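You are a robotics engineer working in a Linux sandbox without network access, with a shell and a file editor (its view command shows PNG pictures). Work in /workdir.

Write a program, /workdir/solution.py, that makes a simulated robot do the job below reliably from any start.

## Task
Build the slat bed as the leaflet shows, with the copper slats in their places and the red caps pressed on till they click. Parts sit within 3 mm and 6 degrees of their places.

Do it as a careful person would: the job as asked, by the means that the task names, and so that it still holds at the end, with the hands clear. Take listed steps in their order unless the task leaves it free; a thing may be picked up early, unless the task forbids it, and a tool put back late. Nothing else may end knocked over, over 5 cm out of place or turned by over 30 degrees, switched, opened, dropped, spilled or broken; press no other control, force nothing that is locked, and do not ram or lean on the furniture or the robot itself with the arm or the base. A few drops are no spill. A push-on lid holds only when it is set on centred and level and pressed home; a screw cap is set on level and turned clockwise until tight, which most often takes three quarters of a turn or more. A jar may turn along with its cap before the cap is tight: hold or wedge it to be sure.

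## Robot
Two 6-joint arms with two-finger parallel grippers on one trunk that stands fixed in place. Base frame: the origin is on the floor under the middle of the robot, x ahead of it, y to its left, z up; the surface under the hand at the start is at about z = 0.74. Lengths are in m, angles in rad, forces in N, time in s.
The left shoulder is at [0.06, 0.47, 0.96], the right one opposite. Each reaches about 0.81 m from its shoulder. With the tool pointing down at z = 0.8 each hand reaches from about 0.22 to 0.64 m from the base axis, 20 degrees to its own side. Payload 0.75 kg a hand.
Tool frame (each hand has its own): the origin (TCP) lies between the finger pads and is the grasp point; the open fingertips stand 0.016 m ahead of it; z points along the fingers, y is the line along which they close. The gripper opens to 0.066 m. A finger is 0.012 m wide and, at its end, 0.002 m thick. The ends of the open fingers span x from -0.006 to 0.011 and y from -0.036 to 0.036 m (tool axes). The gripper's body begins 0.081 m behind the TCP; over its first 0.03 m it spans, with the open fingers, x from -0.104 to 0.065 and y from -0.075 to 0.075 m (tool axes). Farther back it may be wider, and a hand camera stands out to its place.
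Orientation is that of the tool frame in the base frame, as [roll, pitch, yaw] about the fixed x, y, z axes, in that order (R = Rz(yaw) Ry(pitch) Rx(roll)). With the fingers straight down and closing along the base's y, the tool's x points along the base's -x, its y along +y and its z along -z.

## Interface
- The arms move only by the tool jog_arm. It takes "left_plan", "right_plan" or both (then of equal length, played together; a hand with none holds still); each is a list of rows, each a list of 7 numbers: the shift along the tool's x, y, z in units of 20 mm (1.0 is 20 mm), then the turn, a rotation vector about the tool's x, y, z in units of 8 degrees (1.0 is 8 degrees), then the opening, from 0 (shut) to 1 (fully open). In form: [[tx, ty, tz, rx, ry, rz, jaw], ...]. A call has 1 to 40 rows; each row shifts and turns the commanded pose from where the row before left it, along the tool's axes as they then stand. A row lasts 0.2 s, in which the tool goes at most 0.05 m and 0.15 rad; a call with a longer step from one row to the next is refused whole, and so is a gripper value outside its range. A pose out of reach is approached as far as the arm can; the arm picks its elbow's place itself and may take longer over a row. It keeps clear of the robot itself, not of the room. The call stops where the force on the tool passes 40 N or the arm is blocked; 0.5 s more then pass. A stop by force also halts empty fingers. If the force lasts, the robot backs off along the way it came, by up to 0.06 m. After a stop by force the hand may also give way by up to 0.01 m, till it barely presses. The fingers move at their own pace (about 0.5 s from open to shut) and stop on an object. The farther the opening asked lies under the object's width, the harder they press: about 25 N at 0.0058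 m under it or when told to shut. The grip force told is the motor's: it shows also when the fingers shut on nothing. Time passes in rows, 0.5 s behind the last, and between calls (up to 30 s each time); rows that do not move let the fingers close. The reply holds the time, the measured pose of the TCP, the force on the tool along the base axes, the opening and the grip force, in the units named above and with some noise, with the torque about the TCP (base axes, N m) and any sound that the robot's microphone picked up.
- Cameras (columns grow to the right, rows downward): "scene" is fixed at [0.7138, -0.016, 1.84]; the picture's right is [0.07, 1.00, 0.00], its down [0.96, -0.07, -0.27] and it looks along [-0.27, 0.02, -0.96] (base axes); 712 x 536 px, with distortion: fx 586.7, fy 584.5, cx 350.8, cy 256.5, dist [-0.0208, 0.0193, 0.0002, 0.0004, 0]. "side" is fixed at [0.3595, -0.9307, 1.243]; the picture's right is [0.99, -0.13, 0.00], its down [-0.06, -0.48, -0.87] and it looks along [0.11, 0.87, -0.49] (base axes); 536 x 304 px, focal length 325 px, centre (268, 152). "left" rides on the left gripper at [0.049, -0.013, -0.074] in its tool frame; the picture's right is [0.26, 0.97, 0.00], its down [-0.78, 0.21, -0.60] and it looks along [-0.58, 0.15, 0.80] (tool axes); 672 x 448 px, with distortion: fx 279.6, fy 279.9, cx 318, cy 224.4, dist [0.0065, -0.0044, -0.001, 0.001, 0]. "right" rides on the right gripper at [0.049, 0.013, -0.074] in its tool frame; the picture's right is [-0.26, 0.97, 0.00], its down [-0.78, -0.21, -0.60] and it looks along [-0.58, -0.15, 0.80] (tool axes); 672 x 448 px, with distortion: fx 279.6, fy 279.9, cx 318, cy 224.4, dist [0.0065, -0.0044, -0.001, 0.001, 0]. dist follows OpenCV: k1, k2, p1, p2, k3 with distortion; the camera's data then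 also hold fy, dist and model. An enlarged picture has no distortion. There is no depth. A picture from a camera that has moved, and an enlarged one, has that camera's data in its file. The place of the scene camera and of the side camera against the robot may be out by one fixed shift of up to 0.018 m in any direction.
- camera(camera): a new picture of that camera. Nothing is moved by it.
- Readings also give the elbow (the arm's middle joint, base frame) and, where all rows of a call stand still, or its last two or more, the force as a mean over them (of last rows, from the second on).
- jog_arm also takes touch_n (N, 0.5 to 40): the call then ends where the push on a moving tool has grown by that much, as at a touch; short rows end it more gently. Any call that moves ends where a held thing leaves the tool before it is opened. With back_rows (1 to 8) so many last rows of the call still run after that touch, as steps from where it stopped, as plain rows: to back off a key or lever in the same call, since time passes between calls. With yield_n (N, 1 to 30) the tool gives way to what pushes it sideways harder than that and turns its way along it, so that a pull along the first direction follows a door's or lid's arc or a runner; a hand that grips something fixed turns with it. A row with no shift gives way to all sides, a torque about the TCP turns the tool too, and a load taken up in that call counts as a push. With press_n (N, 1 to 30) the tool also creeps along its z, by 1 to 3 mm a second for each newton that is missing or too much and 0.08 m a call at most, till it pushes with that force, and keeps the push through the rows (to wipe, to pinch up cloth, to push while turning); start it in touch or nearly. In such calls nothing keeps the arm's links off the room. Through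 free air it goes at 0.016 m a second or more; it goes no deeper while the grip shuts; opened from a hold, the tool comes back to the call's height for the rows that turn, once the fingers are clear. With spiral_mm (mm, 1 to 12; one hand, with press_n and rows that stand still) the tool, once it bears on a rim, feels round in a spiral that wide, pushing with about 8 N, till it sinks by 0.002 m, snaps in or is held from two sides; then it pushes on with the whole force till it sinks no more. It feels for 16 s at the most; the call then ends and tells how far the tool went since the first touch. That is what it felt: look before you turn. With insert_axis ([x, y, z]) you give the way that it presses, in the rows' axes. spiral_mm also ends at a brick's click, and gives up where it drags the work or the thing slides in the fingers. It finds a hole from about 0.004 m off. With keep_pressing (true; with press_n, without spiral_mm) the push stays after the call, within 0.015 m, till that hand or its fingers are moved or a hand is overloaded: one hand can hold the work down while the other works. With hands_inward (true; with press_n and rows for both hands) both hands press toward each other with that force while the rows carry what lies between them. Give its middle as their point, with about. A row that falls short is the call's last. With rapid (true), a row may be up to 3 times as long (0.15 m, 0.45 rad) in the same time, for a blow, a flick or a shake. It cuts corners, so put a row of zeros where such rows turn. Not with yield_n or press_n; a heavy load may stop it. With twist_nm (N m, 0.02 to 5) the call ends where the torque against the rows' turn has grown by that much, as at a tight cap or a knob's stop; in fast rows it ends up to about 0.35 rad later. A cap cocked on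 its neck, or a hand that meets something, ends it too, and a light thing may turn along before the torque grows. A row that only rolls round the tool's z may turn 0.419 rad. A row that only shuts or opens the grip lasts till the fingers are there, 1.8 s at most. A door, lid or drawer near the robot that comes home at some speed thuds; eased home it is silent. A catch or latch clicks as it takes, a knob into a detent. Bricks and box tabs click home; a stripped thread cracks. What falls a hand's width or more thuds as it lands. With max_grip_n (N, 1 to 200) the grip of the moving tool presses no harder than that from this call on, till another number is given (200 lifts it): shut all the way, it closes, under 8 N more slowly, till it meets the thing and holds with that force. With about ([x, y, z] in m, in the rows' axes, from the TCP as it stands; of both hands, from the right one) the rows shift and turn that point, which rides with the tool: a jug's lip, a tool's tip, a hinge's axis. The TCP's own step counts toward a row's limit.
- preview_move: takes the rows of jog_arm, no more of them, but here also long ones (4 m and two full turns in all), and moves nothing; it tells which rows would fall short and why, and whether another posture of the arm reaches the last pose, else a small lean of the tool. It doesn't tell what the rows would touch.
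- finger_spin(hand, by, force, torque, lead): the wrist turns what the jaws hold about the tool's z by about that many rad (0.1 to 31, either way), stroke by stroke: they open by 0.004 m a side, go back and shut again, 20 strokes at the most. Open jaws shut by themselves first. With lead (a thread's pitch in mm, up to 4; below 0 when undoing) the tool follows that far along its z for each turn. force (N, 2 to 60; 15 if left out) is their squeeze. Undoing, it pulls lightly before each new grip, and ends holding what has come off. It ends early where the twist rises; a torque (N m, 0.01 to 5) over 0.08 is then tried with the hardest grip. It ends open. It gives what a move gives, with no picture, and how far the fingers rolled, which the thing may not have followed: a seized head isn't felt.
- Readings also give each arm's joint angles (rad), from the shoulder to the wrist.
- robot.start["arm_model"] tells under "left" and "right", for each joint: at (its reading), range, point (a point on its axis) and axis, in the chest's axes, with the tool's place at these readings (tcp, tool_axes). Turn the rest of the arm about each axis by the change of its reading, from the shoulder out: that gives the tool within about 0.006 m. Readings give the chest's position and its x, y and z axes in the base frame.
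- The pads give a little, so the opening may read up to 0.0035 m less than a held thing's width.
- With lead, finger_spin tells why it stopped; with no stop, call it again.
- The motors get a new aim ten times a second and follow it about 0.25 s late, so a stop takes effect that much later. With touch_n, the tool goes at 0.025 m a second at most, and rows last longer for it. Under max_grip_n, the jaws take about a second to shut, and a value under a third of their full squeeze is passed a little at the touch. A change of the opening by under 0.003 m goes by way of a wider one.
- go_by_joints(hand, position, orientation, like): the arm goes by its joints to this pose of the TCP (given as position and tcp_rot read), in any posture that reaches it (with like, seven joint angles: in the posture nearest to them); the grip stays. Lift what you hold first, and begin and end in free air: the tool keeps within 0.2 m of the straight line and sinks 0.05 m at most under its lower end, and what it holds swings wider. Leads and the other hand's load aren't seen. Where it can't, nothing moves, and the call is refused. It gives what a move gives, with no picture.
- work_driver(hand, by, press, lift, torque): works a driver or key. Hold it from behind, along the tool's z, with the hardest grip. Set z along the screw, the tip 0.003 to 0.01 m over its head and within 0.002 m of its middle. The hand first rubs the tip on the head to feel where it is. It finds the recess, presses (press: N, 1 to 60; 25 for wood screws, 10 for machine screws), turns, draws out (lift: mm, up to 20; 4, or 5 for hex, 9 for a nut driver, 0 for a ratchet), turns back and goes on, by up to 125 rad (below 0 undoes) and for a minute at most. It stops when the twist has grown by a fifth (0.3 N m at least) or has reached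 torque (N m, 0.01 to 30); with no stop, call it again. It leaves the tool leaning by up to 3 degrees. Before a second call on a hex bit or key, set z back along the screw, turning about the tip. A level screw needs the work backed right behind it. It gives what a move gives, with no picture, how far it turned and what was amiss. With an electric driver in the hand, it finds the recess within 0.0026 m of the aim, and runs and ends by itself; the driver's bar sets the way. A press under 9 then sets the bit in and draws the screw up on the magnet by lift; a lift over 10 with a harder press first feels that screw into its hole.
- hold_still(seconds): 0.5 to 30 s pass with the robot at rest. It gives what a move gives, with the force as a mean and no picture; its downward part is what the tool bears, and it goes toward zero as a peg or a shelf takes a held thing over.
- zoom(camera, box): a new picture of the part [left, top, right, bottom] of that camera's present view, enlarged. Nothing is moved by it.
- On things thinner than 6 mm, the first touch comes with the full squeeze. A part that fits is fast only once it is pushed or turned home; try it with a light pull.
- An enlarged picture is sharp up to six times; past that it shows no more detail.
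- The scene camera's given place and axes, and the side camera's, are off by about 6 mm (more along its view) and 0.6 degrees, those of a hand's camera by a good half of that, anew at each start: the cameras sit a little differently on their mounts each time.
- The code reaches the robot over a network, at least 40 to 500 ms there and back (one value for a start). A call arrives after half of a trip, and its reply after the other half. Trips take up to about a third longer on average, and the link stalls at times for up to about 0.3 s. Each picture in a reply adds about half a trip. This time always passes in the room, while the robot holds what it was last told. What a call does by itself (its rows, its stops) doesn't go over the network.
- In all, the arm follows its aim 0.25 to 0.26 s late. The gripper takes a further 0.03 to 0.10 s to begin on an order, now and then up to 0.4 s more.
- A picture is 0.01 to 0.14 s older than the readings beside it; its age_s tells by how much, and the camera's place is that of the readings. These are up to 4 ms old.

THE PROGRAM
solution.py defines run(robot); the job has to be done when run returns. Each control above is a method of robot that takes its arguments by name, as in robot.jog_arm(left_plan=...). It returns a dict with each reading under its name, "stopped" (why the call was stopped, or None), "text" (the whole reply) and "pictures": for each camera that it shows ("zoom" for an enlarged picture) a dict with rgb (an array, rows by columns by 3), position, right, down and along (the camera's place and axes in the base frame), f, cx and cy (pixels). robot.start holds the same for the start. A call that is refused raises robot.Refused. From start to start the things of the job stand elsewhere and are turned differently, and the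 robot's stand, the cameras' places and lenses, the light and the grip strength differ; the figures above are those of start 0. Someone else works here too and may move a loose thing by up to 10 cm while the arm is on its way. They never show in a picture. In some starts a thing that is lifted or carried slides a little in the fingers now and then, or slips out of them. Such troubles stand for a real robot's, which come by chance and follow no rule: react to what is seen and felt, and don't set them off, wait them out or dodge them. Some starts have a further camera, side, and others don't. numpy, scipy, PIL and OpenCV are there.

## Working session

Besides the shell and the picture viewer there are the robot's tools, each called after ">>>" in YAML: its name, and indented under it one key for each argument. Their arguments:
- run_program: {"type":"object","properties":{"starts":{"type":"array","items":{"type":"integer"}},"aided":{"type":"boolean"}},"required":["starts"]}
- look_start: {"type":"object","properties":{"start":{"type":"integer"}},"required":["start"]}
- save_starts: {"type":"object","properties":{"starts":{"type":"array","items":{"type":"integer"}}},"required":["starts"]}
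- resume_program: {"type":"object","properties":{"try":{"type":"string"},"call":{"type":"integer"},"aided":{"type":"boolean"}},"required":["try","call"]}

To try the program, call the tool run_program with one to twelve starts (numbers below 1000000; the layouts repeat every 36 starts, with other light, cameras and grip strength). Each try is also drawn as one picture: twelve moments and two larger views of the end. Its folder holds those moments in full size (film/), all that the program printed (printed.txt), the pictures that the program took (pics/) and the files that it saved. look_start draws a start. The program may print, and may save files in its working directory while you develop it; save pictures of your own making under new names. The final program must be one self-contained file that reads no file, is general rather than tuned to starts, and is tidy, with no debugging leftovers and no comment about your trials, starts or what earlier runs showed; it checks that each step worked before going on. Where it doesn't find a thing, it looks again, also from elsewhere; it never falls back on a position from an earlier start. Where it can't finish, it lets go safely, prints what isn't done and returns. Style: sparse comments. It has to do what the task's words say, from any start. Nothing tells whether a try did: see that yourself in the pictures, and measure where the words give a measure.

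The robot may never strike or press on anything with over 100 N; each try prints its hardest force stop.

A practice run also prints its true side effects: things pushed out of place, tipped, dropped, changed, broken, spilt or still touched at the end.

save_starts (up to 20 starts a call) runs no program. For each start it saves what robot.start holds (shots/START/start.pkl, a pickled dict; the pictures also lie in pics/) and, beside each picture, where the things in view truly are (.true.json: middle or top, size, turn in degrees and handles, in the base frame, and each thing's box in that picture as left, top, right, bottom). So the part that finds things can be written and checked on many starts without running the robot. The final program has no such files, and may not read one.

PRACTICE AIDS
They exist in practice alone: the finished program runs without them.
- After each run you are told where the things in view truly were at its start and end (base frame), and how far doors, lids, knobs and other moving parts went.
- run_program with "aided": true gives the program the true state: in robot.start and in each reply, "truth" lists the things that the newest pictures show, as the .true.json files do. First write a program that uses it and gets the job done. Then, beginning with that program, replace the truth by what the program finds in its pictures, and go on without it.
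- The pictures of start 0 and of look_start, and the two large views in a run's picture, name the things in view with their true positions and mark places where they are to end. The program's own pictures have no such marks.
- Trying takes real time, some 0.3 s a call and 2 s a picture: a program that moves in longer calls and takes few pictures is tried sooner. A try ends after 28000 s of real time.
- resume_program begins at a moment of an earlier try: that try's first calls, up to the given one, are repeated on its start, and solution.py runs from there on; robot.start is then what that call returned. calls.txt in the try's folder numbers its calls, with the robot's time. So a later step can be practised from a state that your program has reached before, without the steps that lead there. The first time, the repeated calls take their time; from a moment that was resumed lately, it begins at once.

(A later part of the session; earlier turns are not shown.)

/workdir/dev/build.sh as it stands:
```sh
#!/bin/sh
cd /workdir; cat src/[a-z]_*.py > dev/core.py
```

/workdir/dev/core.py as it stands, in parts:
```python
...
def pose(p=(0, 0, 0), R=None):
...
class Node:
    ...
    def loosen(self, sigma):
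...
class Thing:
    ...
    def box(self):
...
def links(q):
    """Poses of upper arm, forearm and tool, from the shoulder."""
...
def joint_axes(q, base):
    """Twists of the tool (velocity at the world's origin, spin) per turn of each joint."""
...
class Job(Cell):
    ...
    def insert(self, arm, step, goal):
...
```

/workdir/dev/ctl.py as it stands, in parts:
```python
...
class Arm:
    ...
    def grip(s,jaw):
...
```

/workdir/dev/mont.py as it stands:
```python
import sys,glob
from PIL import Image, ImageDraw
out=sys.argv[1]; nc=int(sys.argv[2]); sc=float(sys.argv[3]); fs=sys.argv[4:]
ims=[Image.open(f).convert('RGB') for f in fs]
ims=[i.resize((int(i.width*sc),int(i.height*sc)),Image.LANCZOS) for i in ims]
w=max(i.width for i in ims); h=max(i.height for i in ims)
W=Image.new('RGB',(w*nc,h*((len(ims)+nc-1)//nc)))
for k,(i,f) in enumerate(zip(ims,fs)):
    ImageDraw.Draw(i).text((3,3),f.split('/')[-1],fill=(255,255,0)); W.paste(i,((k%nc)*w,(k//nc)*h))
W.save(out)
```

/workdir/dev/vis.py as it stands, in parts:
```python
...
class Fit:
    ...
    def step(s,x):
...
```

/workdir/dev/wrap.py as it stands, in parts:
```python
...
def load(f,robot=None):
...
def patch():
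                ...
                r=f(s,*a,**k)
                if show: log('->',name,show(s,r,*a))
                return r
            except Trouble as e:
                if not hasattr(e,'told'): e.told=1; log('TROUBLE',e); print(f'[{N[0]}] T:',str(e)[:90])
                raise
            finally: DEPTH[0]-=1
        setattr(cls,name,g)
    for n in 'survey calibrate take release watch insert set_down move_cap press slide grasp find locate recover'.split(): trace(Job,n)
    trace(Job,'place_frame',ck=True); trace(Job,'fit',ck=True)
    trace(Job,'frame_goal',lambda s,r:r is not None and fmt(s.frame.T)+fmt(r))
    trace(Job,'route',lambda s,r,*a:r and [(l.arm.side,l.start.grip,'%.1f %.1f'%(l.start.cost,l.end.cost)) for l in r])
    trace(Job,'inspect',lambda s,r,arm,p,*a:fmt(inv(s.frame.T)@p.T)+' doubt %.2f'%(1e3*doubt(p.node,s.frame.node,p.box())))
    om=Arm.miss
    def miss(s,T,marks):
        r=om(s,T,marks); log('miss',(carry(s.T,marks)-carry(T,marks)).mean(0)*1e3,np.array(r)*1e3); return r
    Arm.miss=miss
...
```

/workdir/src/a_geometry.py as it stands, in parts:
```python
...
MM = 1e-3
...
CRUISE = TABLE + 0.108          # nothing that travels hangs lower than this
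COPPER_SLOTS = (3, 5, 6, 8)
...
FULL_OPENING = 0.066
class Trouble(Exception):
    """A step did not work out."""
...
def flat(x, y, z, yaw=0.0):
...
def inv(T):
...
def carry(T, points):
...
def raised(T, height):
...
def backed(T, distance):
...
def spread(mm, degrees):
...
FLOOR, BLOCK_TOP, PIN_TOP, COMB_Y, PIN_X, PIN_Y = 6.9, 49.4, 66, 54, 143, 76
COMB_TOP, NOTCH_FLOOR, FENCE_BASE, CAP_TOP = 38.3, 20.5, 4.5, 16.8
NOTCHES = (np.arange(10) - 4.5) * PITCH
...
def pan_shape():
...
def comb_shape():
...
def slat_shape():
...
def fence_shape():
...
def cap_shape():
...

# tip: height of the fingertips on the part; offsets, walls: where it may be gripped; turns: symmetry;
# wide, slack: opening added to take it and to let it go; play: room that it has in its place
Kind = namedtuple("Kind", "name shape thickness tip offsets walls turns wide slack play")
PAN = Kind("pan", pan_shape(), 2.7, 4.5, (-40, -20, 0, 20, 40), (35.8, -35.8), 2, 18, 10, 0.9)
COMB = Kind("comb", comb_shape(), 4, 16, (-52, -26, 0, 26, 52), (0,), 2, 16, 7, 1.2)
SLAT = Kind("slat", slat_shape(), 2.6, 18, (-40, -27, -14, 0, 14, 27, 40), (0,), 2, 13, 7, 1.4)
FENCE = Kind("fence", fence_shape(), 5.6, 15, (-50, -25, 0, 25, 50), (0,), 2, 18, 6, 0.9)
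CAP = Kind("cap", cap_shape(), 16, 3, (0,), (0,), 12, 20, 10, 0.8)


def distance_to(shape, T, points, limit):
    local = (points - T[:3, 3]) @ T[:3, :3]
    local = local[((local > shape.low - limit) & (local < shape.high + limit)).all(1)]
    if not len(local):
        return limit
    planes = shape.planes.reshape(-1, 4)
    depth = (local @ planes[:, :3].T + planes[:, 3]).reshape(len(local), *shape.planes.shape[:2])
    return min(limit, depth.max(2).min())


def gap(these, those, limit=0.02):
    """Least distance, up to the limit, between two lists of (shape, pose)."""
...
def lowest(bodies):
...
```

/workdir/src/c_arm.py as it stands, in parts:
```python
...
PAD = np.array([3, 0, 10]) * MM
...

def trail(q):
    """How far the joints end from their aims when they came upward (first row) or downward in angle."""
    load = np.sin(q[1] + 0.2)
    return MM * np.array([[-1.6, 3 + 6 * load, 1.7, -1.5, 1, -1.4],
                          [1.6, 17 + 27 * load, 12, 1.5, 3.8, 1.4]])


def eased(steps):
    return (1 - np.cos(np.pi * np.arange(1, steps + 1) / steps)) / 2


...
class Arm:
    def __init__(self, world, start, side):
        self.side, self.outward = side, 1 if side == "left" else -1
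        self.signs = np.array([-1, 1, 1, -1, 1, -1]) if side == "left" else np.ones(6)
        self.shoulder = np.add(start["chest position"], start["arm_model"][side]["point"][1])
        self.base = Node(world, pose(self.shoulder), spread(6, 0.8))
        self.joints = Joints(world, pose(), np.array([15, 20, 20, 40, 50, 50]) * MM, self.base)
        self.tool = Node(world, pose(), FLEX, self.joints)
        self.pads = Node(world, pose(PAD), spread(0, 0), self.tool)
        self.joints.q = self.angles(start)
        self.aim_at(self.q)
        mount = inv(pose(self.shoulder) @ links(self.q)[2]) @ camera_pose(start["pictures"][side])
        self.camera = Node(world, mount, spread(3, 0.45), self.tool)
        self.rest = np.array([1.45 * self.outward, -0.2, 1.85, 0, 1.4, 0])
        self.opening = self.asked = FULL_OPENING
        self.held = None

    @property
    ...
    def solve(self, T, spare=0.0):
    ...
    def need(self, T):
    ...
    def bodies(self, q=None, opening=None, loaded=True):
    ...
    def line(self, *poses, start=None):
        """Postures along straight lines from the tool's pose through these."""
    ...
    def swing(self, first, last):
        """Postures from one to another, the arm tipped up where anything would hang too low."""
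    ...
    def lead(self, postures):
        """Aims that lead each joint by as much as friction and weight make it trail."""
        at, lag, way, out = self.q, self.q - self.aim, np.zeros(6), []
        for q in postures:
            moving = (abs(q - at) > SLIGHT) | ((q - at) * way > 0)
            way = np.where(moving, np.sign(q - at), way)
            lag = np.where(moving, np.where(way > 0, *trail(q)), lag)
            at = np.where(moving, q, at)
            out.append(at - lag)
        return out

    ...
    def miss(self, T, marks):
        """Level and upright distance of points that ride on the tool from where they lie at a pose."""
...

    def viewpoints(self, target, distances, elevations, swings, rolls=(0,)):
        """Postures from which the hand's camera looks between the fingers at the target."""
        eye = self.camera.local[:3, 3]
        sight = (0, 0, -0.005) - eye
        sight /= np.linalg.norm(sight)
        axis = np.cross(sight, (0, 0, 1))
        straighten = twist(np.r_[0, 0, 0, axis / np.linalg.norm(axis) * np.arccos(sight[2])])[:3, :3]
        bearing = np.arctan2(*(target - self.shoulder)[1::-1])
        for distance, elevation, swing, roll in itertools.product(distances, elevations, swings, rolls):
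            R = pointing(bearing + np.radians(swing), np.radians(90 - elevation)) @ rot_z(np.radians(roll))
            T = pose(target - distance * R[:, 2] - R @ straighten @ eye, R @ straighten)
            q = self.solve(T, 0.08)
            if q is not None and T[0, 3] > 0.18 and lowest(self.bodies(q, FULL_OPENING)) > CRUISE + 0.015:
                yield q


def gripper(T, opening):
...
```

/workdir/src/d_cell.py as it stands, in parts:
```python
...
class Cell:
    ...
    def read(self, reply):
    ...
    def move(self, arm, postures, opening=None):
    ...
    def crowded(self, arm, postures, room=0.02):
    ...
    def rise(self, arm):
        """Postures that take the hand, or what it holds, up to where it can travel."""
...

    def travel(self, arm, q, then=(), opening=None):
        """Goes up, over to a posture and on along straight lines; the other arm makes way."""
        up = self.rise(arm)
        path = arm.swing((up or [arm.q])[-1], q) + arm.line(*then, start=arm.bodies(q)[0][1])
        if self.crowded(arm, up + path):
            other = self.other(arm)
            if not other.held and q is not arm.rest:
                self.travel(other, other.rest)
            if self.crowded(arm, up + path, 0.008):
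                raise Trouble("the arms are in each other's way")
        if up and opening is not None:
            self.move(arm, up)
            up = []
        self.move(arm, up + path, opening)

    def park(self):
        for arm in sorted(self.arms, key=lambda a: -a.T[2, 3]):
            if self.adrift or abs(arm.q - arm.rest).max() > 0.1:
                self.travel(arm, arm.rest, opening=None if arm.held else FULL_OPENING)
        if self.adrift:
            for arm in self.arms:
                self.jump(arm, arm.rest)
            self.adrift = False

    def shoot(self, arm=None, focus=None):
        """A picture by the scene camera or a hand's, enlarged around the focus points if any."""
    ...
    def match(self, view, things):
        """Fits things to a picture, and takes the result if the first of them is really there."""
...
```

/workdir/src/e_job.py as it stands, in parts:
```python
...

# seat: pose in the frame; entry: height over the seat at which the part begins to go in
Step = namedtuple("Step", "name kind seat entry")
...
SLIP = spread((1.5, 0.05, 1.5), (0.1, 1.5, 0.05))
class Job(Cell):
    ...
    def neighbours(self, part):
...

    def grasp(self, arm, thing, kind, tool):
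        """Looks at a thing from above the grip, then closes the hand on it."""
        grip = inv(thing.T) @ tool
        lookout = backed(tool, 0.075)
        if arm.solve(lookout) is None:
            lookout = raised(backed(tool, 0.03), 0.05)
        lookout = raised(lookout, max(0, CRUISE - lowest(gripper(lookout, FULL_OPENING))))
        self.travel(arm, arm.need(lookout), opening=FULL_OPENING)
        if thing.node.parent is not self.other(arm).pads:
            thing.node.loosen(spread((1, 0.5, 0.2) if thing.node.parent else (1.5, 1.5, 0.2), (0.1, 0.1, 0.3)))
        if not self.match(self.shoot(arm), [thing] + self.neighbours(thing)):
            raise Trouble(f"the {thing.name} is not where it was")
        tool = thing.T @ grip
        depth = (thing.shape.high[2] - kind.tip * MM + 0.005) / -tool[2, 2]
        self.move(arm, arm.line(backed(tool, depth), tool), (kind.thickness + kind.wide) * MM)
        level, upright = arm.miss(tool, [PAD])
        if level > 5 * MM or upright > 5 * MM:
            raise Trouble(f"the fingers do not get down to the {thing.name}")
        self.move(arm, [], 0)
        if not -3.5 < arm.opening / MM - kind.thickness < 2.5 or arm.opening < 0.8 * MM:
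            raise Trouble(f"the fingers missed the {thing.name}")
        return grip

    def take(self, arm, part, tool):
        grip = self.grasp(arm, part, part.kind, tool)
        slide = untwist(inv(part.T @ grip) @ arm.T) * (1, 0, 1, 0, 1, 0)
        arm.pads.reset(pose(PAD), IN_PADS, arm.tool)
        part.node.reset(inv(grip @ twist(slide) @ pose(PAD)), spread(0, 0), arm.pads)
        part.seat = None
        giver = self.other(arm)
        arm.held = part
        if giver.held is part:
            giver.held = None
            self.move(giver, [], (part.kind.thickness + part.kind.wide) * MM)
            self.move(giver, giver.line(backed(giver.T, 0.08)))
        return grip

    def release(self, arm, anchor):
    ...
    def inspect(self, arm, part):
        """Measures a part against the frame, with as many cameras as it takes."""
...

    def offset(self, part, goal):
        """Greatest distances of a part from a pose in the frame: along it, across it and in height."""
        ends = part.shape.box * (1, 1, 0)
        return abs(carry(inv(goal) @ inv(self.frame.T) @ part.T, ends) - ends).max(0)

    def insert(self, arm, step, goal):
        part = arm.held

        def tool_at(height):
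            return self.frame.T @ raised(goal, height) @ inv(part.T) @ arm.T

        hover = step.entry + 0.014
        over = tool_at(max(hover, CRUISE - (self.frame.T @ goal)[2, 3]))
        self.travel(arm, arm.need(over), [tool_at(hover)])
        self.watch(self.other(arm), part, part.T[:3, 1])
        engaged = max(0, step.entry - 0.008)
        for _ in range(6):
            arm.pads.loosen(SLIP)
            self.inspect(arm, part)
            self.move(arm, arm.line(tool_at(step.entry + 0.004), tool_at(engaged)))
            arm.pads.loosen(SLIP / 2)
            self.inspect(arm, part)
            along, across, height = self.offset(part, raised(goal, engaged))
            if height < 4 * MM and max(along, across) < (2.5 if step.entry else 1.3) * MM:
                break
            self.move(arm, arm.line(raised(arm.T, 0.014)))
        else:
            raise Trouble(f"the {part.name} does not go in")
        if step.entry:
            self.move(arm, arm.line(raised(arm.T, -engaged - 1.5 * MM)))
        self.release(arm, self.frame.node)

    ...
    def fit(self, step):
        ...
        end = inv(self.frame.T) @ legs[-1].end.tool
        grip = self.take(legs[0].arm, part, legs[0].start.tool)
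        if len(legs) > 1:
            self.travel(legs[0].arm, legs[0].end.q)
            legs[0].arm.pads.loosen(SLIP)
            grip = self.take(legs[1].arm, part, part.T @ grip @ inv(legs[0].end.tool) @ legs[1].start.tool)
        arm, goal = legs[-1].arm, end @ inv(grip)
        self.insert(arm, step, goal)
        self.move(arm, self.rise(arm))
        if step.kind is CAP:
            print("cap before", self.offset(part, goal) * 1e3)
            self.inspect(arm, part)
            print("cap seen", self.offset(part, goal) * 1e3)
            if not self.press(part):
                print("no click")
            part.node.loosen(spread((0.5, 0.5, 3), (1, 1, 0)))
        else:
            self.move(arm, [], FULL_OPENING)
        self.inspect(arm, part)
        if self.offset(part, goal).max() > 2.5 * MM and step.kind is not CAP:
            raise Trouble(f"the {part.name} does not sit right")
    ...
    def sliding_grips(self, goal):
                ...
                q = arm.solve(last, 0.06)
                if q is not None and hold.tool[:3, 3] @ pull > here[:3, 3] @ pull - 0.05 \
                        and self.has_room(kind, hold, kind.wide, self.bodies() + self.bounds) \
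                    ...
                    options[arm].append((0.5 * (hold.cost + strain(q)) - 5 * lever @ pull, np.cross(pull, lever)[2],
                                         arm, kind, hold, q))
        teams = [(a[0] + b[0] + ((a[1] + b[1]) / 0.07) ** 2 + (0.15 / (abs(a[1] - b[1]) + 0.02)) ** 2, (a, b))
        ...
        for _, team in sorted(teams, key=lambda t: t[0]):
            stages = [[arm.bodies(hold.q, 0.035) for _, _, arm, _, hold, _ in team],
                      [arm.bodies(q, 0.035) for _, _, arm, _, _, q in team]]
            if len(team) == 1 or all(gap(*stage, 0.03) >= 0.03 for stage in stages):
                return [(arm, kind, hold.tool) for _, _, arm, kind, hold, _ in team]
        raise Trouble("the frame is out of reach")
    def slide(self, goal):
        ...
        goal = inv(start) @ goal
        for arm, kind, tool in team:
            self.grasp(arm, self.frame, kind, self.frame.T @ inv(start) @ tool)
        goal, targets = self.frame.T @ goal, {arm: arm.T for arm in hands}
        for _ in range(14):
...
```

```bash
cd /workdir; sed -n '/^\[  70\]/,/TROUBLE/p' runs/019_start0/log.txt | grep -v ' fit \|inspect right' | cut -c1-170; sed -n '/insert right comb/,/TROUBLE/p' runs/019_start3/log.txt | grep -v ' fit \|inspect right' | cut -c1-170; python3 dev/mont.py v/a.png 2 1 runs/019_start0/f/00{59,60,63,64}*.jpg
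```

```text
[  70]    -> inspect (-5.5 54.0 35.9 | -0.1 t4.1) doubt 0.34
[  71]   . jog r n5 F[ 2.3  4.6 -9.6] o4.0    err [-2.2 -2.2 -9.4]
[  73]    -> inspect (-8.7 53.7 41.3 | -0.1 t5.2) doubt 0.34
[  74]   . jog r n9 F[0.1 0.8 0.3] o4.0    err [-1.3 -2.1 -3.1]
[  76]    -> inspect (-3.9 53.6 38.5 | -0.0 t3.1) doubt 0.34
[  77]   . jog r n5 F[  2.7   2.8 -10.3] o4.0    err [-2.  -1.6 -8.8]
[  79]    -> inspect (-6.4 53.7 45.5 | -0.1 t4.1) doubt 0.33
[  80]   . jog r n8 F[-0.2  0.5  1.9] o4.0    err [-1.7 -2.1 -3.4]
[  82]    -> inspect (-4.2 54.2 38.0 | -0.1 t3.2) doubt 0.34
[  83]   . jog r n5 F[ 1.3  3.3 -9.8] o4.0    err [-2.7 -2.8 -9.9]
[  85]    -> inspect (-7.9 53.5 42.8 | -0.1 t4.3) doubt 0.33
[  86]   . jog r n8 F[0.7 1.1 1. ] o4.0    err [-2.2 -2.2 -3.3]
[  88]    -> inspect (-4.1 54.0 38.5 | -0.1 t2.9) doubt 0.33
[  89]   . jog r n5 F[ 0.9  3.1 -9.9] o4.0    err [-2.3 -2.3 -9.5]
[  91]    -> inspect (-7.7 53.7 43.7 | -0.1 t4.0) doubt 0.33
[  92]   . jog r n8 F[-3.3 -6.2  2. ] o4.0    err [-3.8 -3.6 -6.9]
[  94]    -> inspect (-7.1 53.7 34.6 | -0.0 t4.7) doubt 0.34
[  95]   . jog r n5 F[ 3.5  5.4 -9.9] o4.0    err [-2.  -1.5 -8.3]
[  95]   TROUBLE the comb does not go in
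[  85]  insert right comb (0.0 54.0 6.9 | -0.0 t0.0)
[  86]   . jog r n28 F[ 2.2  4.1 -0.7] o3.8    err [-0.8  0.1 -6.5]
[  86]   watch left comb 
[  89]    -> inspect (-0.9 53.4 55.4 | 0.0 t0.5) doubt 0.34
[  90]   . jog r n7 F[-0.1  1.2 -0.1] o3.8    err [-0.8 -0.2 -4. ]
[  92]    -> inspect (-1.0 53.4 37.5 | 0.0 t0.7) doubt 0.31
[  93]   . jog r n5 F[  3.    3.  -10.1] o3.8    err [-0.9 -1.3 -6.5]
[  95]    -> inspect (-0.7 51.7 46.4 | -0.5 t2.3) doubt 0.34
[  96]   . jog r n8 F[0.5 2.5 0.8] o3.8    err [-1.3 -0.1 -2.7]
[  98]    -> inspect (-0.8 53.4 38.1 | 0.0 t0.5) doubt 0.37
[  99]   . jog r n5 F[ 0.4  1.7 -9.4] o3.8    err [-0.7 -1.7 -4.6]
[ 101]    -> inspect (-1.3 51.3 48.7 | -0.6 t1.2) doubt 0.37
[ 102]   . jog r n7 F[-1.5 -2.2  1.1] o3.8    err [-1.1 -0.2 -2. ]
[ 104]    -> inspect (-1.0 53.3 39.5 | -0.1 t1.7) doubt 0.37
[ 105]   . jog r n5 F[ 3.9  6.3 -8.6] o3.8    err [-3.4 -0.9 -8.5]
[ 107]    -> inspect (-4.7 52.0 45.5 | 0.5 t2.9) doubt 0.37
[ 108]   . jog r n8 F[1.5 2.5 1.5] o3.8    err [-1.2 -0.1 -0.6]
[ 110]    -> inspect (-1.7 53.5 40.2 | 0.0 t1.8) doubt 0.37
[ 111]   . jog r n5 F[ 4.8  9.  -7.9] o3.8    err [-2.4 -0.1 -6.8]
[ 113]    -> inspect (-4.0 53.0 48.9 | 0.4 t2.5) doubt 0.38
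[ 114]   . jog r n8 F[1.4 2.5 1.2] o3.8    err [-1.1 -0.1 -2.1]
[ 116]    -> inspect (-1.2 53.3 39.8 | 0.1 t1.7) doubt 0.38
[ 117]   . jog r n5 F[ 1.6  2.2 -9.3] o3.8    err [-3.3 -0.8 -8.4]
[ 119]    -> inspect (-4.5 52.3 46.3 | 0.4 t3.2) doubt 0.38
[ 120]   . jog r n8 F[0.9 2.2 0. ] o3.8    err [-1.4 -0.9 -2.7]
[ 122]    -> inspect (-2.7 52.8 38.8 | 0.3 t3.8) doubt 0.38
[ 123]   . jog r n5 F[  0.6   1.6 -10.2] o3.8    err [-4.   0.2 -8.1]
[ 123]   TROUBLE the comb does not go in
```

View /workdir/v/a.png

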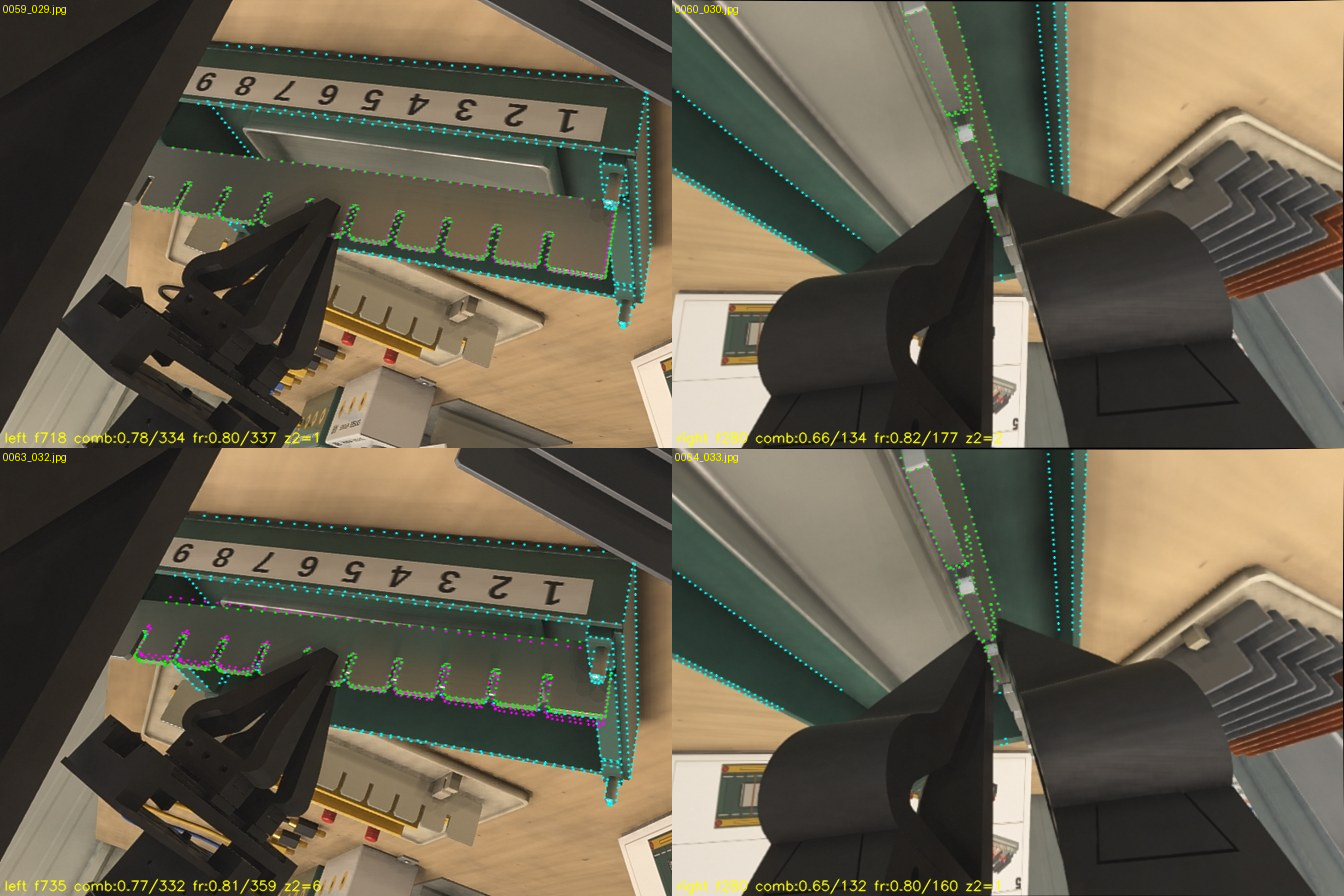

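```bash
cd /workdir; cat > dev/t23.py <<'EOF'
import sys,pickle; sys.path.insert(0,'/workdir/dev')
from core import *
np.set_printoptions(suppress=True,linewidth=220,precision=1)
for run in sys.argv[1:]:
    for n,side,g,q0,held,who,q,aim in pickle.load(open(run+'/moves.pkl','rb')):
        if not held: continue
        at=links(q)[2][:3,3]; tau=-joint_axes(q,pose(-at))[2]
        print(n,held[:5],who[:6],'q-g',(q-g)*1e3,'dq',((q-q0)*1e3).round(),'e',(q-aim)*1e3,'lever',(tau*1e3).round()[[1,2,3,4]])
EOF
python3 dev/t23.py runs/019_start0 runs/019_start3
```

```text
43 pan travel q-g [ 2.   4.   2.2  2.3  0.6 -1.5] dq [ 732.  425. -898.   -0.  485.   75.] e [ 0.1 12.8  3.9  3.8  4.4 -2.9] lever [612. 320.   7.  28.]
46 pan insert q-g [-1.4  4.3 -8.6  3.4  7.8 -2. ] dq [ -0.  30. -23. -11.  -8.   6.] e [-3.  13.1  4.4  4.9 11.6 -3.4] lever [615. 320.   9.  28.]
58 comb travel q-g [ 2.3  5.6 12.4  3.4 -3.1 -0.6] dq [ 381.  285. -734.  234.  398. -480.] e [ 0.6 13.9 14.1  4.9  0.7 -2. ] lever [614. 345.  21.  56.]
62 comb insert q-g [-0.9  4.7 -0.   1.5  0.7 -0.4] dq [ -4.  25.  14.  -7. -49.   7.] e [ 0.7 13.   1.7  3.   4.5 -1.8] lever [616. 344.  21.  58.]
65 comb insert q-g [ 2.2 12.8  0.2 -2.9  3.5  2.4] dq [  2.  -7. -11.   0.  34.  -3.] e [ 3.4 53.7 12.2 -4.4  4.5  3.8] lever [614. 342.  21.  55.]
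68 comb insert q-g [ 0.3  2.5 10.4  3.1 -0.8  1.3] dq [   4.  -19.   81.  -27. -100.   31.] e [-1.4 10.7 12.1  4.6  3.  -0.1] lever [612. 344.  23.  62.]
71 comb insert q-g [ 2.  14.7  0.4 -3.3  5.   4.9] dq [ 2. -6. -9.  1. 35. -2.] e [ 1.9 55.2 12.4 -4.8  6.   6.3] lever [610. 342.  24.  58.]
74 comb insert q-g [ 0.8  2.4  3.6 -2.5  5.7  0.5] dq [   5.  -30.   91.  -60. -131.   54.] e [-0.8 10.5  5.3 -1.   9.5 -0.9] lever [612. 350.  29.  70.]
77 comb insert q-g [ 2.2 15.5 -3.  -1.9  6.8  3.3] dq [  2.  -6. -12.   5.  36.  -6.] e [ 2.3 55.4  9.  -3.4  7.8  4.7] lever [610. 348.  29.  66.]
80 comb insert q-g [1.  2.6 3.5 0.5 6.9 1. ] dq [   3.  -14.   72.  -53. -109.   56.] e [-0.7 10.7  5.2  2.  10.7 -0.4] lever [611. 352.  32.  74.]
83 comb insert q-g [ 2.3 12.7  6.3 -4.3  1.5  5.1] dq [  2. -10.  -1.   5.  30.  -8.] e [ 2.9 52.3 18.3 -5.8  2.5  6.5] lever [608. 350.  32.  71.]
86 comb insert q-g [0.8 0.  8.3 3.2 2.6 0.2] dq [   2.  -13.   66.  -64. -107.   69.] e [-0.9  8.  10.   4.7  6.4 -1.2] lever [610. 354.  34.  78.]
89 comb insert q-g [ 0.6 12.5  5.1  2.5 -0.8  0.1] dq [  1. -11.  -1.  16.  27. -16.] e [ 0.2 51.8 17.1  1.   0.2  1.5] lever [607. 353.  34.  76.]
92 comb insert q-g [ 3.   3.4 12.7 -2.   3.9  1.5] dq [  7.  -1.  59. -97. -92.  93.] e [ 1.4 11.4 14.4 -0.5  7.7  0.1] lever [607. 354.  38.  78.]
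95 comb insert q-g [ 1.2 11.3  5.1 -0.6 -4.4  5.4] dq [  1. -13.   0.  18.  23. -16.] e [ 3.3 50.4 17.1 -2.1 -3.4  6.8] lever [605. 354.  38.  77.]
69 pan travel q-g [ 1.9 -1.8  8.9  1.7 -5.9  1.9] dq [ 982.  105. -260.    4.  159.  872.] e [ 0.   6.4 10.6  0.2 -2.1  0.3] lever [527. 265.  12.  -2.]
74 pan insert q-g [ 1.4  0.5 -1.1  0.9  3.6 -1.6] dq [ -3.  19.  -5.  11. -26.  -9.] e [ 3.   8.7 11.5 -0.6  7.4 -0.2] lever [529. 263.  10.  -1.]
86 comb travel q-g [ 1.6 14.1 -5.6 -0.7  0.6  0.8] dq [ 618.  399. -952.  -21.  616.  452.] e [-0.  22.5 -3.9  0.8  4.4 -0.6] lever [592. 314.  42.  18.]
90 comb insert q-g [ 0.   8.9 -4.5  3.1  2.4 -1.3] dq [  0.  21.  21.  -1. -43.   7.] e [-1.  17.4 -2.8  4.6  6.2 -2.7] lever [592. 312.  41.  18.]
93 comb insert q-g [ 0.9  9.6  2.9 -1.9 -2.  10.5] dq [  1.  -7. -12.  -0.  29.   6.] e [-1.1 51.2 14.9 -3.4 -1.  11.9] lever [590. 311.  42.  16.]
96 comb insert q-g [ 0.2  3.8  1.   4.7 -0.3 -1.9] dq [-13.  41. -59.  46.  35. -37.] e [ 1.9 12.4  2.7  2.4  3.5 -3.3] lever [592. 308.  34.  13.]
99 comb insert q-g [-1.2  1.7 11.7  2.  -6.9  9.1] dq [ -1. -14.  -5.   3.  25.   6.] e [-0.7 43.6 23.7  6.1 -5.9 10.5] lever [590. 308.  34.  12.]
102 comb insert q-g [ 0.7 -0.1  6.6  2.  -4.6  2.6] dq [ -6.  39. -47.  23.  19. -21.] e [ 2.3  8.5  8.3  0.  -0.8  1.2] lever [592. 306.  30.   9.]
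105 comb insert q-g [  2.6   4.8  18.4   4.2 -12.8  -6.9] dq [  3. -10.  -0.   5.  20.  -9.] e [  3.7  47.   30.4   4.9 -11.8  -5.5] lever [589. 304.  29.   7.]
108 comb insert q-g [ 0.8  2.3 -3.   2.7  5.7 -1.6] dq [ 11. -16.  49. -37. -63.  30.] e [-0.8 10.9 -1.3  4.2  9.5 -3. ] lever [592. 308.  35.  13.]
111 comb insert q-g [ 5.1 14.9 -6.2 -5.1  5.5 -2.6] dq [  5.  -0. -24.  -4.  38.  -6.] e [ 2.8 56.8  5.8  1.4  6.5 -1.2] lever [590. 307.  36.  10.]
114 comb insert q-g [ 1.2  6.2 -5.7  1.1  6.5 -1.1] dq [  6. -14.  63. -25. -77.  27.] e [-0.4 14.7 -4.   2.6 10.3 -2.5] lever [592. 310.  40.  15.]
117 comb insert q-g [ 3.7 12.3  3.6  1.3 -0.3 -3.3] dq [  4.  -4. -12.   3.  32.  -8.] e [ 2.1 54.  15.6  6.1  0.7 -1.9] lever [589. 308.  39.  12.]
120 comb insert q-g [-1.3  1.3  5.3  8.  -1.4 -6.3] dq [  8. -24.  76. -33. -88.  33.] e [-2.9  9.7  7.   9.5  2.4 -7.7] lever [590. 312.  44.  19.]
123 comb insert q-g [ 5.  14.  -1.2  3.5  2.4 -1.7] dq [  5.  -3. -15.   5.  34.  -7.] e [ 1.5 55.4 10.8  2.   3.4 -0.3] lever [588. 310.  43.  16.]
```

```bash
cd /workdir; python3 - <<'EOF'
p='/workdir/src/a_geometry.py'; s=open(p).read()
a=s.index("# tip: height"); b=s.index("def distance_to")
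s=s[:a]+'''# tip: height of the fingertips on the part; offsets, walls: where it may be gripped; turns: symmetry;
# wide, slack: opening added to take it and to let it go; weight in N
Kind = namedtuple("Kind", "name shape thickness tip offsets walls turns wide slack weight")
PAN = Kind("pan", pan_shape(), 2.7, 4.5, (-40, -20, 0, 20, 40), (35.8, -35.8), 2, 18, 10, 1.3)
COMB = Kind("comb", comb_shape(), 4, 16, (-52, -26, 0, 26, 52), (0,), 2, 16, 7, 3.2)
SLAT = Kind("slat", slat_shape(), 2.6, 18, (-40, -27, -14, 0, 14, 27, 40), (0,), 2, 13, 7, 1.2)
FENCE = Kind("fence", fence_shape(), 5.6, 15, (-50, -25, 0, 25, 50), (0,), 2, 18, 6, 3.2)
CAP = Kind("cap", cap_shape(), 16, 3, (0,), (0,), 12, 20, 10, 0)


'''+s[b:]
open(p,'w').write(s)
p='/workdir/src/c_arm.py'; s=open(p).read()
a=s.index("def trail(q)"); b=s.index("def eased")
s=s[:a]+'''def trail(q, weight=0):
    """How far the joints end from their aims when they came upward (first row) or downward in angle."""
    out = np.sin(q[1] + 0.2)
    torque = -weight * joint_axes(q, pose(-links(q)[2][:3, 3]))[2]
    return MM * (np.array([[-1.6, 3 + 6 * out, 1.7, -1.5, 1, -1.4], [1.6, 17 + 27 * out, 12, 1.5, 3.8, 1.4]])
                 + torque * [[0, 2.2, 3.8, 8, 8, 0], [0, 6.3, 3.8, 8, 8, 0]])


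'''+s[b:]
s=s.replace("np.where(way > 0, *trail(q)), lag)","np.where(way > 0, *trail(q, self.held.kind.weight if self.held else 0)), lag)")
s=s.replace("        self.held = None\n","        self.held, self.busy = None, False\n")
open(p,'w').write(s)
p='/workdir/src/d_cell.py'; s=open(p).read()
a=s.index("    def travel(self"); b=s.index("    def park(self")
s=s[:a]+'''    def passage(self, arm, first, last, room):
        """A swing between two postures that keeps off the other arm, by way of the arm's own side if need be."""
        for out, back in ((0, 0), (0, 0.3), (0.3, 0.3), (0.6, 0.6)):
            stops = [first] + [q + np.r_[turn * arm.outward, -0.1, 0.15, 0, 0, 0]
                               for q, turn in ((first, out), (last, back)) if turn] + [last]
            path = [q for a, b in zip(stops, stops[1:]) for q in arm.swing(a, b)]
            if not self.crowded(arm, path, room) \\
                    and (not back or all(gap(arm.bodies(q), self.bounds) > 0 for q in path[::2])):
                return path
        return None

    def travel(self, arm, q, then=(), opening=None):
        """Goes up, over to a posture and on along straight lines; an idle other arm makes way."""
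        up, onward, other = self.rise(arm), arm.line(*then, start=arm.bodies(q)[0][1]), self.other(arm)
        first = (up or [arm.q])[-1]
        if not (other.held or other.busy or q is arm.rest) and self.crowded(arm, up + arm.swing(first, q) + onward):
            self.travel(other, other.rest)
        path = self.passage(arm, first, q, 0.02) or self.passage(arm, first, q, 0.008)
        if path is None or self.crowded(arm, onward, 0.008):
            raise Trouble("the arms are in each other's way")
        if up and opening is not None:
            self.move(arm, up)
            up = []
        self.move(arm, up + path + onward, opening)

'''+s[b:]
open(p,'w').write(s)
p='/workdir/src/e_job.py'; s=open(p).read()
a=s.index("    def grasp(self"); b=s.index("        level, upright = arm.miss(tool, [PAD])")
s=s[:a]+'''    def poise(self, arm, thing, grip):
        """Looks at a thing from above the grip."""
        self.travel(arm, arm.need(arm.lookout(thing.T @ grip)), opening=FULL_OPENING)
        if thing.node.parent is not self.other(arm).pads:
            thing.node.loosen(spread((1, 0.5, 0.2) if thing.node.parent else (1.5, 1.5, 0.2), (0.1, 0.1, 0.3)))
        if not self.match(self.shoot(arm), [thing] + self.neighbours(thing)):
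            raise Trouble(f"the {thing.name} is not where it was")

    def grasp(self, arm, thing, kind, grip):
        tool = thing.T @ grip
        depth = (thing.shape.high[2] - kind.tip * MM + 0.005) / -tool[2, 2]
        self.move(arm, arm.line(backed(tool, depth), tool), (kind.thickness + kind.wide) * MM)
'''+s[b:]
s=s.replace("""            raise Trouble(f"the fingers missed the {thing.name}")
        return grip
""","""            raise Trouble(f"the fingers missed the {thing.name}")
""").replace("""        grip = self.grasp(arm, part, part.kind, tool)
""","""        grip = inv(part.T) @ tool
        self.poise(arm, part, grip)
        self.grasp(arm, part, part.kind, grip)
""")
s=s.replace("""        for arm, kind, tool in team:
            self.grasp(arm, self.frame, kind, self.frame.T @ inv(start) @ tool)
""","""        if len(hands) > 1 and self.crowded(hands[1], [hands[1].q]):
            self.park()
        for arm, _, tool in team:
            self.poise(arm, self.frame, inv(start) @ tool)
            arm.busy = True
        for arm, kind, tool in team:
            self.grasp(arm, self.frame, kind, inv(start) @ tool)
""").replace("""        if len(hands) > 1 and self.crowded(hands[1], [hands[1].q]):
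            self.park()
""","").replace("""            self.move(arm, self.rise(arm))
        self.frame.node""","""            self.move(arm, self.rise(arm))
            arm.busy = False
        self.frame.node""")
s=s.replace("""                if q is not None and hold.tool[:3, 3] @ pull""","""                above = arm.solve(arm.lookout(hold.tool))
                if q is not None and above is not None and hold.tool[:3, 3] @ pull""").replace("arm, kind, hold, q))","arm, kind, hold, (above, hold.q, q)))")
a=s.index("            stages = [["); b=s.index("                return [(arm, kind, hold.tool)")
s=s[:a]+"""            if len(team) == 1 or all(gap(self.arms[0].bodies(a, 0.04), self.arms[1].bodies(b, 0.04)) >= 0.02
                                     for a, b in itertools.product(team[0][-1], team[1][-1])):
"""+s[b:]
a=s.index("        engaged = max(0, step.entry - 0.008)"); b=s.index("        self.release(arm, self.frame.node)")
s=s[:a]+'''        engaged = max(0, step.entry - step.depth)
        for _ in range(6):
            arm.pads.loosen(SLIP)
            self.inspect(arm, part)
            self.move(arm, arm.line(tool_at(step.entry + 0.004), tool_at(engaged)))
            arm.pads.loosen(SLIP / 2)
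            self.inspect(arm, part)
            offsets = self.offsets(part, goal)
            if offsets[:, 2].max() < engaged + max(0.002, step.depth / 2) \\
                    and abs(offsets[:, :2]).max() < (3 if step.entry else 1.3) * MM:
                break
            self.move(arm, arm.line(raised(arm.T, 0.01), tool_at(hover)))
        else:
            raise Trouble(f"the {part.name} does not go in")
        if step.entry:
            self.move(arm, arm.line(raised(arm.T, -offsets[:, 2].mean() - 1.5 * MM)))
'''+s[b:]
s=s.replace('''    def offset(self, part, goal):
        """Greatest distances of a part from a pose in the frame: along it, across it and in height."""
        ends = part.shape.box * (1, 1, 0)
        return abs(carry(inv(goal) @ inv(self.frame.T) @ part.T, ends) - ends).max(0)''','''    def offsets(self, part, goal):
        """How far the lower corners of a part lie from a pose in the frame: along, across and over it."""
        ends = part.shape.box[::2] * (1, part.kind is PAN, 0)
        return carry(inv(goal) @ inv(self.frame.T) @ part.T, ends) - ends''')
s=s.replace("self.offset(part, goal) * 1e3","self.offsets(part, goal)[0] * 1e3").replace("self.offset(part, goal).max()","abs(self.offsets(part, goal)).max()")
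a=s.index("# seat: pose in the frame"); b=s.index("ROUGH =")
s=s[:a]+'''# seat: pose in the frame; entry: height over the seat at which the part begins to go in;
# depth: how far it is lowered from there to see whether it does
Step = namedtuple("Step", "name kind seat entry depth")
Leg = namedtuple("Leg", "arm start end")


def seat(x, y, z, yaw=0.0):
    return flat(x * MM, y * MM, z * MM, yaw)


def leaflet():
    steel = [slot for slot in range(1, 11) if slot not in COPPER_SLOTS]
    slat_base, cap_base = FLOOR + NOTCH_FLOOR, BLOCK_TOP + FENCE_BASE
    steps = [Step("pan", PAN, seat(0, 0, FLOOR), 0, 0)]
    steps += [Step("comb", COMB, seat(0, y, FLOOR), (BLOCK_TOP - FLOOR) * MM, 0.015) for y in (COMB_Y, -COMB_Y)]
    steps += [Step(name, SLAT, seat(NOTCHES[slot - 1], 0, slat_base, np.pi / 2), (COMB_TOP - NOTCH_FLOOR) * MM, 0.012)
              for name, slots in (("copper slat", COPPER_SLOTS), ("steel slat", steel)) for slot in slots]
    steps += [Step("fence", FENCE, seat(0, y, BLOCK_TOP), (PIN_TOP - BLOCK_TOP) * MM, 0.009) for y in (PIN_Y, -PIN_Y)]
    steps += [Step("cap", CAP, seat(x, y, cap_base), (PIN_TOP - cap_base) * MM, 0.007)
              for x in (PIN_X, -PIN_X) for y in (PIN_Y, -PIN_Y)]
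    return steps


'''+s[b:]
open(p,'w').write(s)
p='/workdir/src/c_arm.py'; s=open(p).read()
s=s.replace('''    def viewpoints(self''','''    def lookout(self, tool):
        """The pose from which the hand looks at a grip before it goes down to it."""
        T = backed(tool, 0.075)
        if self.solve(T) is None:
            T = raised(backed(tool, 0.03), 0.05)
        return raised(T, max(0, CRUISE - lowest(gripper(T, FULL_OPENING))))

    def viewpoints(self''')
open(p,'w').write(s)
EOF
sed -i 's/survey calibrate take/survey calibrate poise take/' dev/wrap.py; sh dev/build.sh; python3 -c "
import sys; sys.path.insert(0,'dev'); import core"
```

```text
(no output)
```

>>> run_program:
  starts: [0,3,7,28]

```text
start 0: the program ran to its end; ended at 216 s after 105 calls; force stops 0; side effects: none; picture: runs/020_start0/film.png
truly, at the start (base frame, m): slat frame middle [0.448, -0.006, 0.773], turned -144.0 degrees; slag pan middle [0.537, -0.407, 0.755], turned 0.0 degrees; slat comb middle [0.485, -0.217, 0.768], turned 0.0 degrees; slat comb middle [0.485, -0.247, 0.768], turned 0.0 degrees; steel slat middle [0.477, 0.333, 0.769], turned -1.0 degrees; steel slat middle [0.477, 0.307, 0.769], turned -1.0 degrees; copper slat middle [0.479, 0.437, 0.769], turned -1.0 degrees; steel slat middle [0.476, 0.281, 0.769], turned -1.0 degrees; copper slat middle [0.479, 0.411, 0.769], turned -1.0 degrees; copper slat middle [0.478, 0.385, 0.769], turned -1.0 degrees; steel slat middle [0.476, 0.255, 0.769], turned -1.0 degrees; copper slat middle [0.478, 0.359, 0.769], turned -1.0 degrees; steel slat middle [0.476, 0.229, 0.769], turned -1.0 degrees; steel slat middle [0.475, 0.203, 0.769], turned -1.0 degrees; fence middle [0.485, -0.29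, 0.763], turned 0.0 degrees; fence middle [0.485, -0.335, 0.763], turned 0.0 degrees
truly, at the end (base frame, m): slat frame middle [0.448, -0.006, 0.773], turned -144.0 degrees; slag pan middle [0.448, -0.005, 0.757], turned 36.0 degrees; slat comb middle [0.417, 0.038, 0.768], turned 36.0 degrees; slat comb middle [0.48, -0.049, 0.768], turned 36.0 degrees; steel slat middle [0.477, 0.333, 0.769], turned -1.0 degrees; steel slat middle [0.477, 0.307, 0.769], turned -1.0 degrees; copper slat middle [0.479, 0.437, 0.769], turned -1.0 degrees; steel slat middle [0.476, 0.281, 0.769], turned -1.0 degrees; copper slat middle [0.479, 0.411, 0.769], turned -1.0 degrees; copper slat middle [0.478, 0.385, 0.769], turned -1.0 degrees; steel slat middle [0.476, 0.255, 0.769], turned -1.0 degrees; copper slat middle [0.397, -0.045, 0.79], turned -54.0 degrees; steel slat middle [0.476, 0.229, 0.769], turned -1.0 degrees; steel slat middle [0.475, 0.203, 0.769], turned -1.0 degrees; fence middle [0.485, -0.29, 0.763], turned 0.0 degrees; fence middle [0.485, -0.335, 0.763], turned 0.0 degrees
[105] T: the copper slat does not sit right
EXC Trouble('the copper slat does not sit right') (1579, 'fit')
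calls 105 sim 216s real 305s todo 16

start 3: the program ran to its end; ended at 440 s after 190 calls; force stops 0; side effects: none; picture: runs/020_start3/film.png
truly, at the start (base frame, m): slat frame middle [0.482, -0.073, 0.773], turned -174.0 degrees; slag pan middle [0.538, -0.503, 0.755], turned 1.0 degrees; slat comb middle [0.484, -0.313, 0.768], turned 1.0 degrees; slat comb middle [0.485, -0.343, 0.768], turned 1.0 degrees; steel slat middle [0.501, 0.227, 0.769], turned 3.0 degrees; steel slat middle [0.502, 0.201, 0.769], turned 3.0 degrees; copper slat middle [0.495, 0.331, 0.769], turned 3.0 degrees; steel slat middle [0.503, 0.175, 0.769], turned 3.0 degrees; copper slat middle [0.496, 0.305, 0.769], turned 3.0 degrees; copper slat middle [0.498, 0.279, 0.769], turned 3.0 degrees; steel slat middle [0.505, 0.149, 0.769], turned 3.0 degrees; copper slat middle [0.499, 0.253, 0.769], turned 3.0 degrees; steel slat middle [0.506, 0.123, 0.769], turned 3.0 degrees; steel slat middle [0.508, 0.097, 0.769], turned 3.0 degrees; fence middle [0.485, -0.386, 0.763], turned 1.0 degrees; fence middle [0.486, -0.431, 0.763], turned 1.0 degrees
truly, at the end (base frame, m): slat frame middle [0.403, -0.041, 0.773], turned -173.0 degrees; slag pan middle [0.403, -0.04, 0.757], turned 7.0 degrees; slat comb middle [0.397, 0.012, 0.768], turned 7.0 degrees; slat comb middle [0.41, -0.094, 0.768], turned 7.0 degrees; steel slat middle [0.501, 0.227, 0.769], turned 3.0 degrees; steel slat middle [0.502, 0.201, 0.769], turned 3.0 degrees; copper slat middle [0.495, 0.331, 0.769], turned 3.0 degrees; steel slat middle [0.503, 0.175, 0.769], turned 3.0 degrees; copper slat middle [0.416, -0.039, 0.79], turned -83.0 degrees; copper slat middle [0.391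, -0.042, 0.79], turned -83.0 degrees; steel slat middle [0.505, 0.149, 0.769], turned 3.0 degrees; copper slat middle [0.339, -0.048, 0.79], turned -83.0 degrees; steel slat middle [0.506, 0.123, 0.769], turned 3.0 degrees; steel slat middle [0.508, 0.097, 0.769], turned 3.0 degrees; fence middle [0.485, -0.386, 0.763], turned 1.0 degrees; fence middle [0.486, -0.431, 0.763], turned 1.0 degrees
[190] T: the copper slat does not sit right
EXC Trouble('the copper slat does not sit right') (1579, 'fit')
calls 190 sim 439s real 599s todo 14

start 7: the program ran to its end; ended at 254 s after 121 calls; force stops 0; side effects: sb comb0 is still touched; picture: runs/020_start7/film.png
truly, at the start (base frame, m): slat frame middle [0.571, -0.015, 0.773], turned 162.0 degrees; slag pan middle [0.645, -0.4, 0.755], turned 1.0 degrees; slat comb middle [0.59, -0.211, 0.768], turned 1.0 degrees; slat comb middle [0.591, -0.241, 0.768], turned 1.0 degrees; steel slat middle [0.577, 0.339, 0.769], turned 0.0 degrees; steel slat middle [0.577, 0.313, 0.769], turned 0.0 degrees; copper slat middle [0.578, 0.443, 0.769], turned 0.0 degrees; steel slat middle [0.577, 0.287, 0.769], turned 0.0 degrees; copper slat middle [0.578, 0.417, 0.769], turned 0.0 degrees; copper slat middle [0.578, 0.391, 0.769], turned 0.0 degrees; steel slat middle [0.577, 0.261, 0.769], turned 0.0 degrees; copper slat middle [0.577, 0.365, 0.769], turned 0.0 degrees; steel slat middle [0.577, 0.235, 0.769], turned 0.0 degrees; steel slat middle [0.577, 0.209, 0.769], turned 0.0 degrees; fence middle [0.591, -0.284, 0.763], turned 1.0 degrees; fence middle [0.592, -0.329, 0.763], turned 1.0 degrees
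truly, at the end (base frame, m): slat frame middle [0.442, -0.015, 0.771], turned 162.0 degrees; slag pan middle [0.442, -0.015, 0.755], turned 162.0 degrees; slat comb middle [0.319, 0.078, 0.872], turned -1.0 degrees; slat comb middle [0.591, -0.241, 0.768], turned 1.0 degrees; steel slat middle [0.577, 0.339, 0.769], turned 0.0 degrees; steel slat middle [0.577, 0.313, 0.769], turned 0.0 degrees; copper slat middle [0.578, 0.443, 0.769], turned 0.0 degrees; steel slat middle [0.577, 0.287, 0.769], turned 0.0 degrees; copper slat middle [0.578, 0.417, 0.769], turned 0.0 degrees; copper slat middle [0.578, 0.391, 0.769], turned 0.0 degrees; steel slat middle [0.577, 0.261, 0.769], turned 0.0 degrees; copper slat middle [0.577, 0.365, 0.769], turned 0.0 degrees; steel slat middle [0.577, 0.235, 0.769], turned 0.0 degrees; steel slat middle [0.577, 0.209, 0.769], turned 0.0 degrees; fence middle [0.591, -0.284, 0.763], turned 1.0 degrees; fence middle [0.592, -0.329, 0.763], turned 1.0 degrees
[121] T: the arms are in each other's way
EXC Trouble("the arms are in each other's way") (1114, 'travel')
calls 121 sim 254s real 364s todo 18

start 28: the program ran to its end; ended at 190 s after 126 calls; force stops 0; side effects: sb comb0 is still touched; picture: runs/020_start28/film.png
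truly, at the start (base frame, m): slat frame middle [0.462, -0.153, 0.773], turned -89.0 degrees; slag pan middle [0.554, -0.544, 0.755], turned 12.0 degrees; slat comb middle [0.463, -0.369, 0.768], turned 12.0 degrees; slat comb middle [0.47, -0.398, 0.768], turned 12.0 degrees; steel slat middle [0.422, 0.18, 0.769], turned 2.0 degrees; steel slat middle [0.423, 0.154, 0.769], turned 2.0 degrees; copper slat middle [0.418, 0.284, 0.769], turned 2.0 degrees; steel slat middle [0.424, 0.128, 0.769], turned 2.0 degrees; copper slat middle [0.419, 0.258, 0.769], turned 2.0 degrees; copper slat middle [0.42, 0.232, 0.769], turned 2.0 degrees; steel slat middle [0.425, 0.102, 0.769], turned 2.0 degrees; copper slat middle [0.421, 0.206, 0.769], turned 2.0 degrees; steel slat middle [0.426, 0.076, 0.769], turned 2.0 degrees; steel slat middle [0.427, 0.05, 0.769], turned 2.0 degrees; fence middle [0.478, -0.441, 0.763], turned 12.0 degrees; fence middle [0.488, -0.485, 0.763], turned 12.0 degrees
truly, at the end (base frame, m): slat frame middle [0.462, -0.153, 0.773], turned -89.0 degrees; slag pan middle [0.462, -0.153, 0.757], turned 91.0 degrees; slat comb middle [0.408, -0.152, 0.822], turned 91.0 degrees; slat comb middle [0.47, -0.398, 0.768], turned 12.0 degrees; steel slat middle [0.422, 0.18, 0.769], turned 2.0 degrees; steel slat middle [0.423, 0.154, 0.769], turned 2.0 degrees; copper slat middle [0.418, 0.284, 0.769], turned 2.0 degrees; steel slat middle [0.424, 0.128, 0.769], turned 2.0 degrees; copper slat middle [0.419, 0.258, 0.769], turned 2.0 degrees; copper slat middle [0.42, 0.232, 0.769], turned 2.0 degrees; steel slat middle [0.425, 0.102, 0.769], turned 2.0 degrees; copper slat middle [0.421, 0.206, 0.769], turned 2.0 degrees; steel slat middle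 [0.426, 0.076, 0.769], turned 2.0 degrees; steel slat middle [0.427, 0.05, 0.769], turned 2.0 degrees; fence middle [0.478, -0.441, 0.763], turned 12.0 degrees; fence middle [0.488, -0.485, 0.763], turned 12.0 degrees
[126] T: the comb does not go in
EXC Trouble('the comb does not go in') (1500, 'insert')
calls 126 sim 190s real 304s todo 18
```

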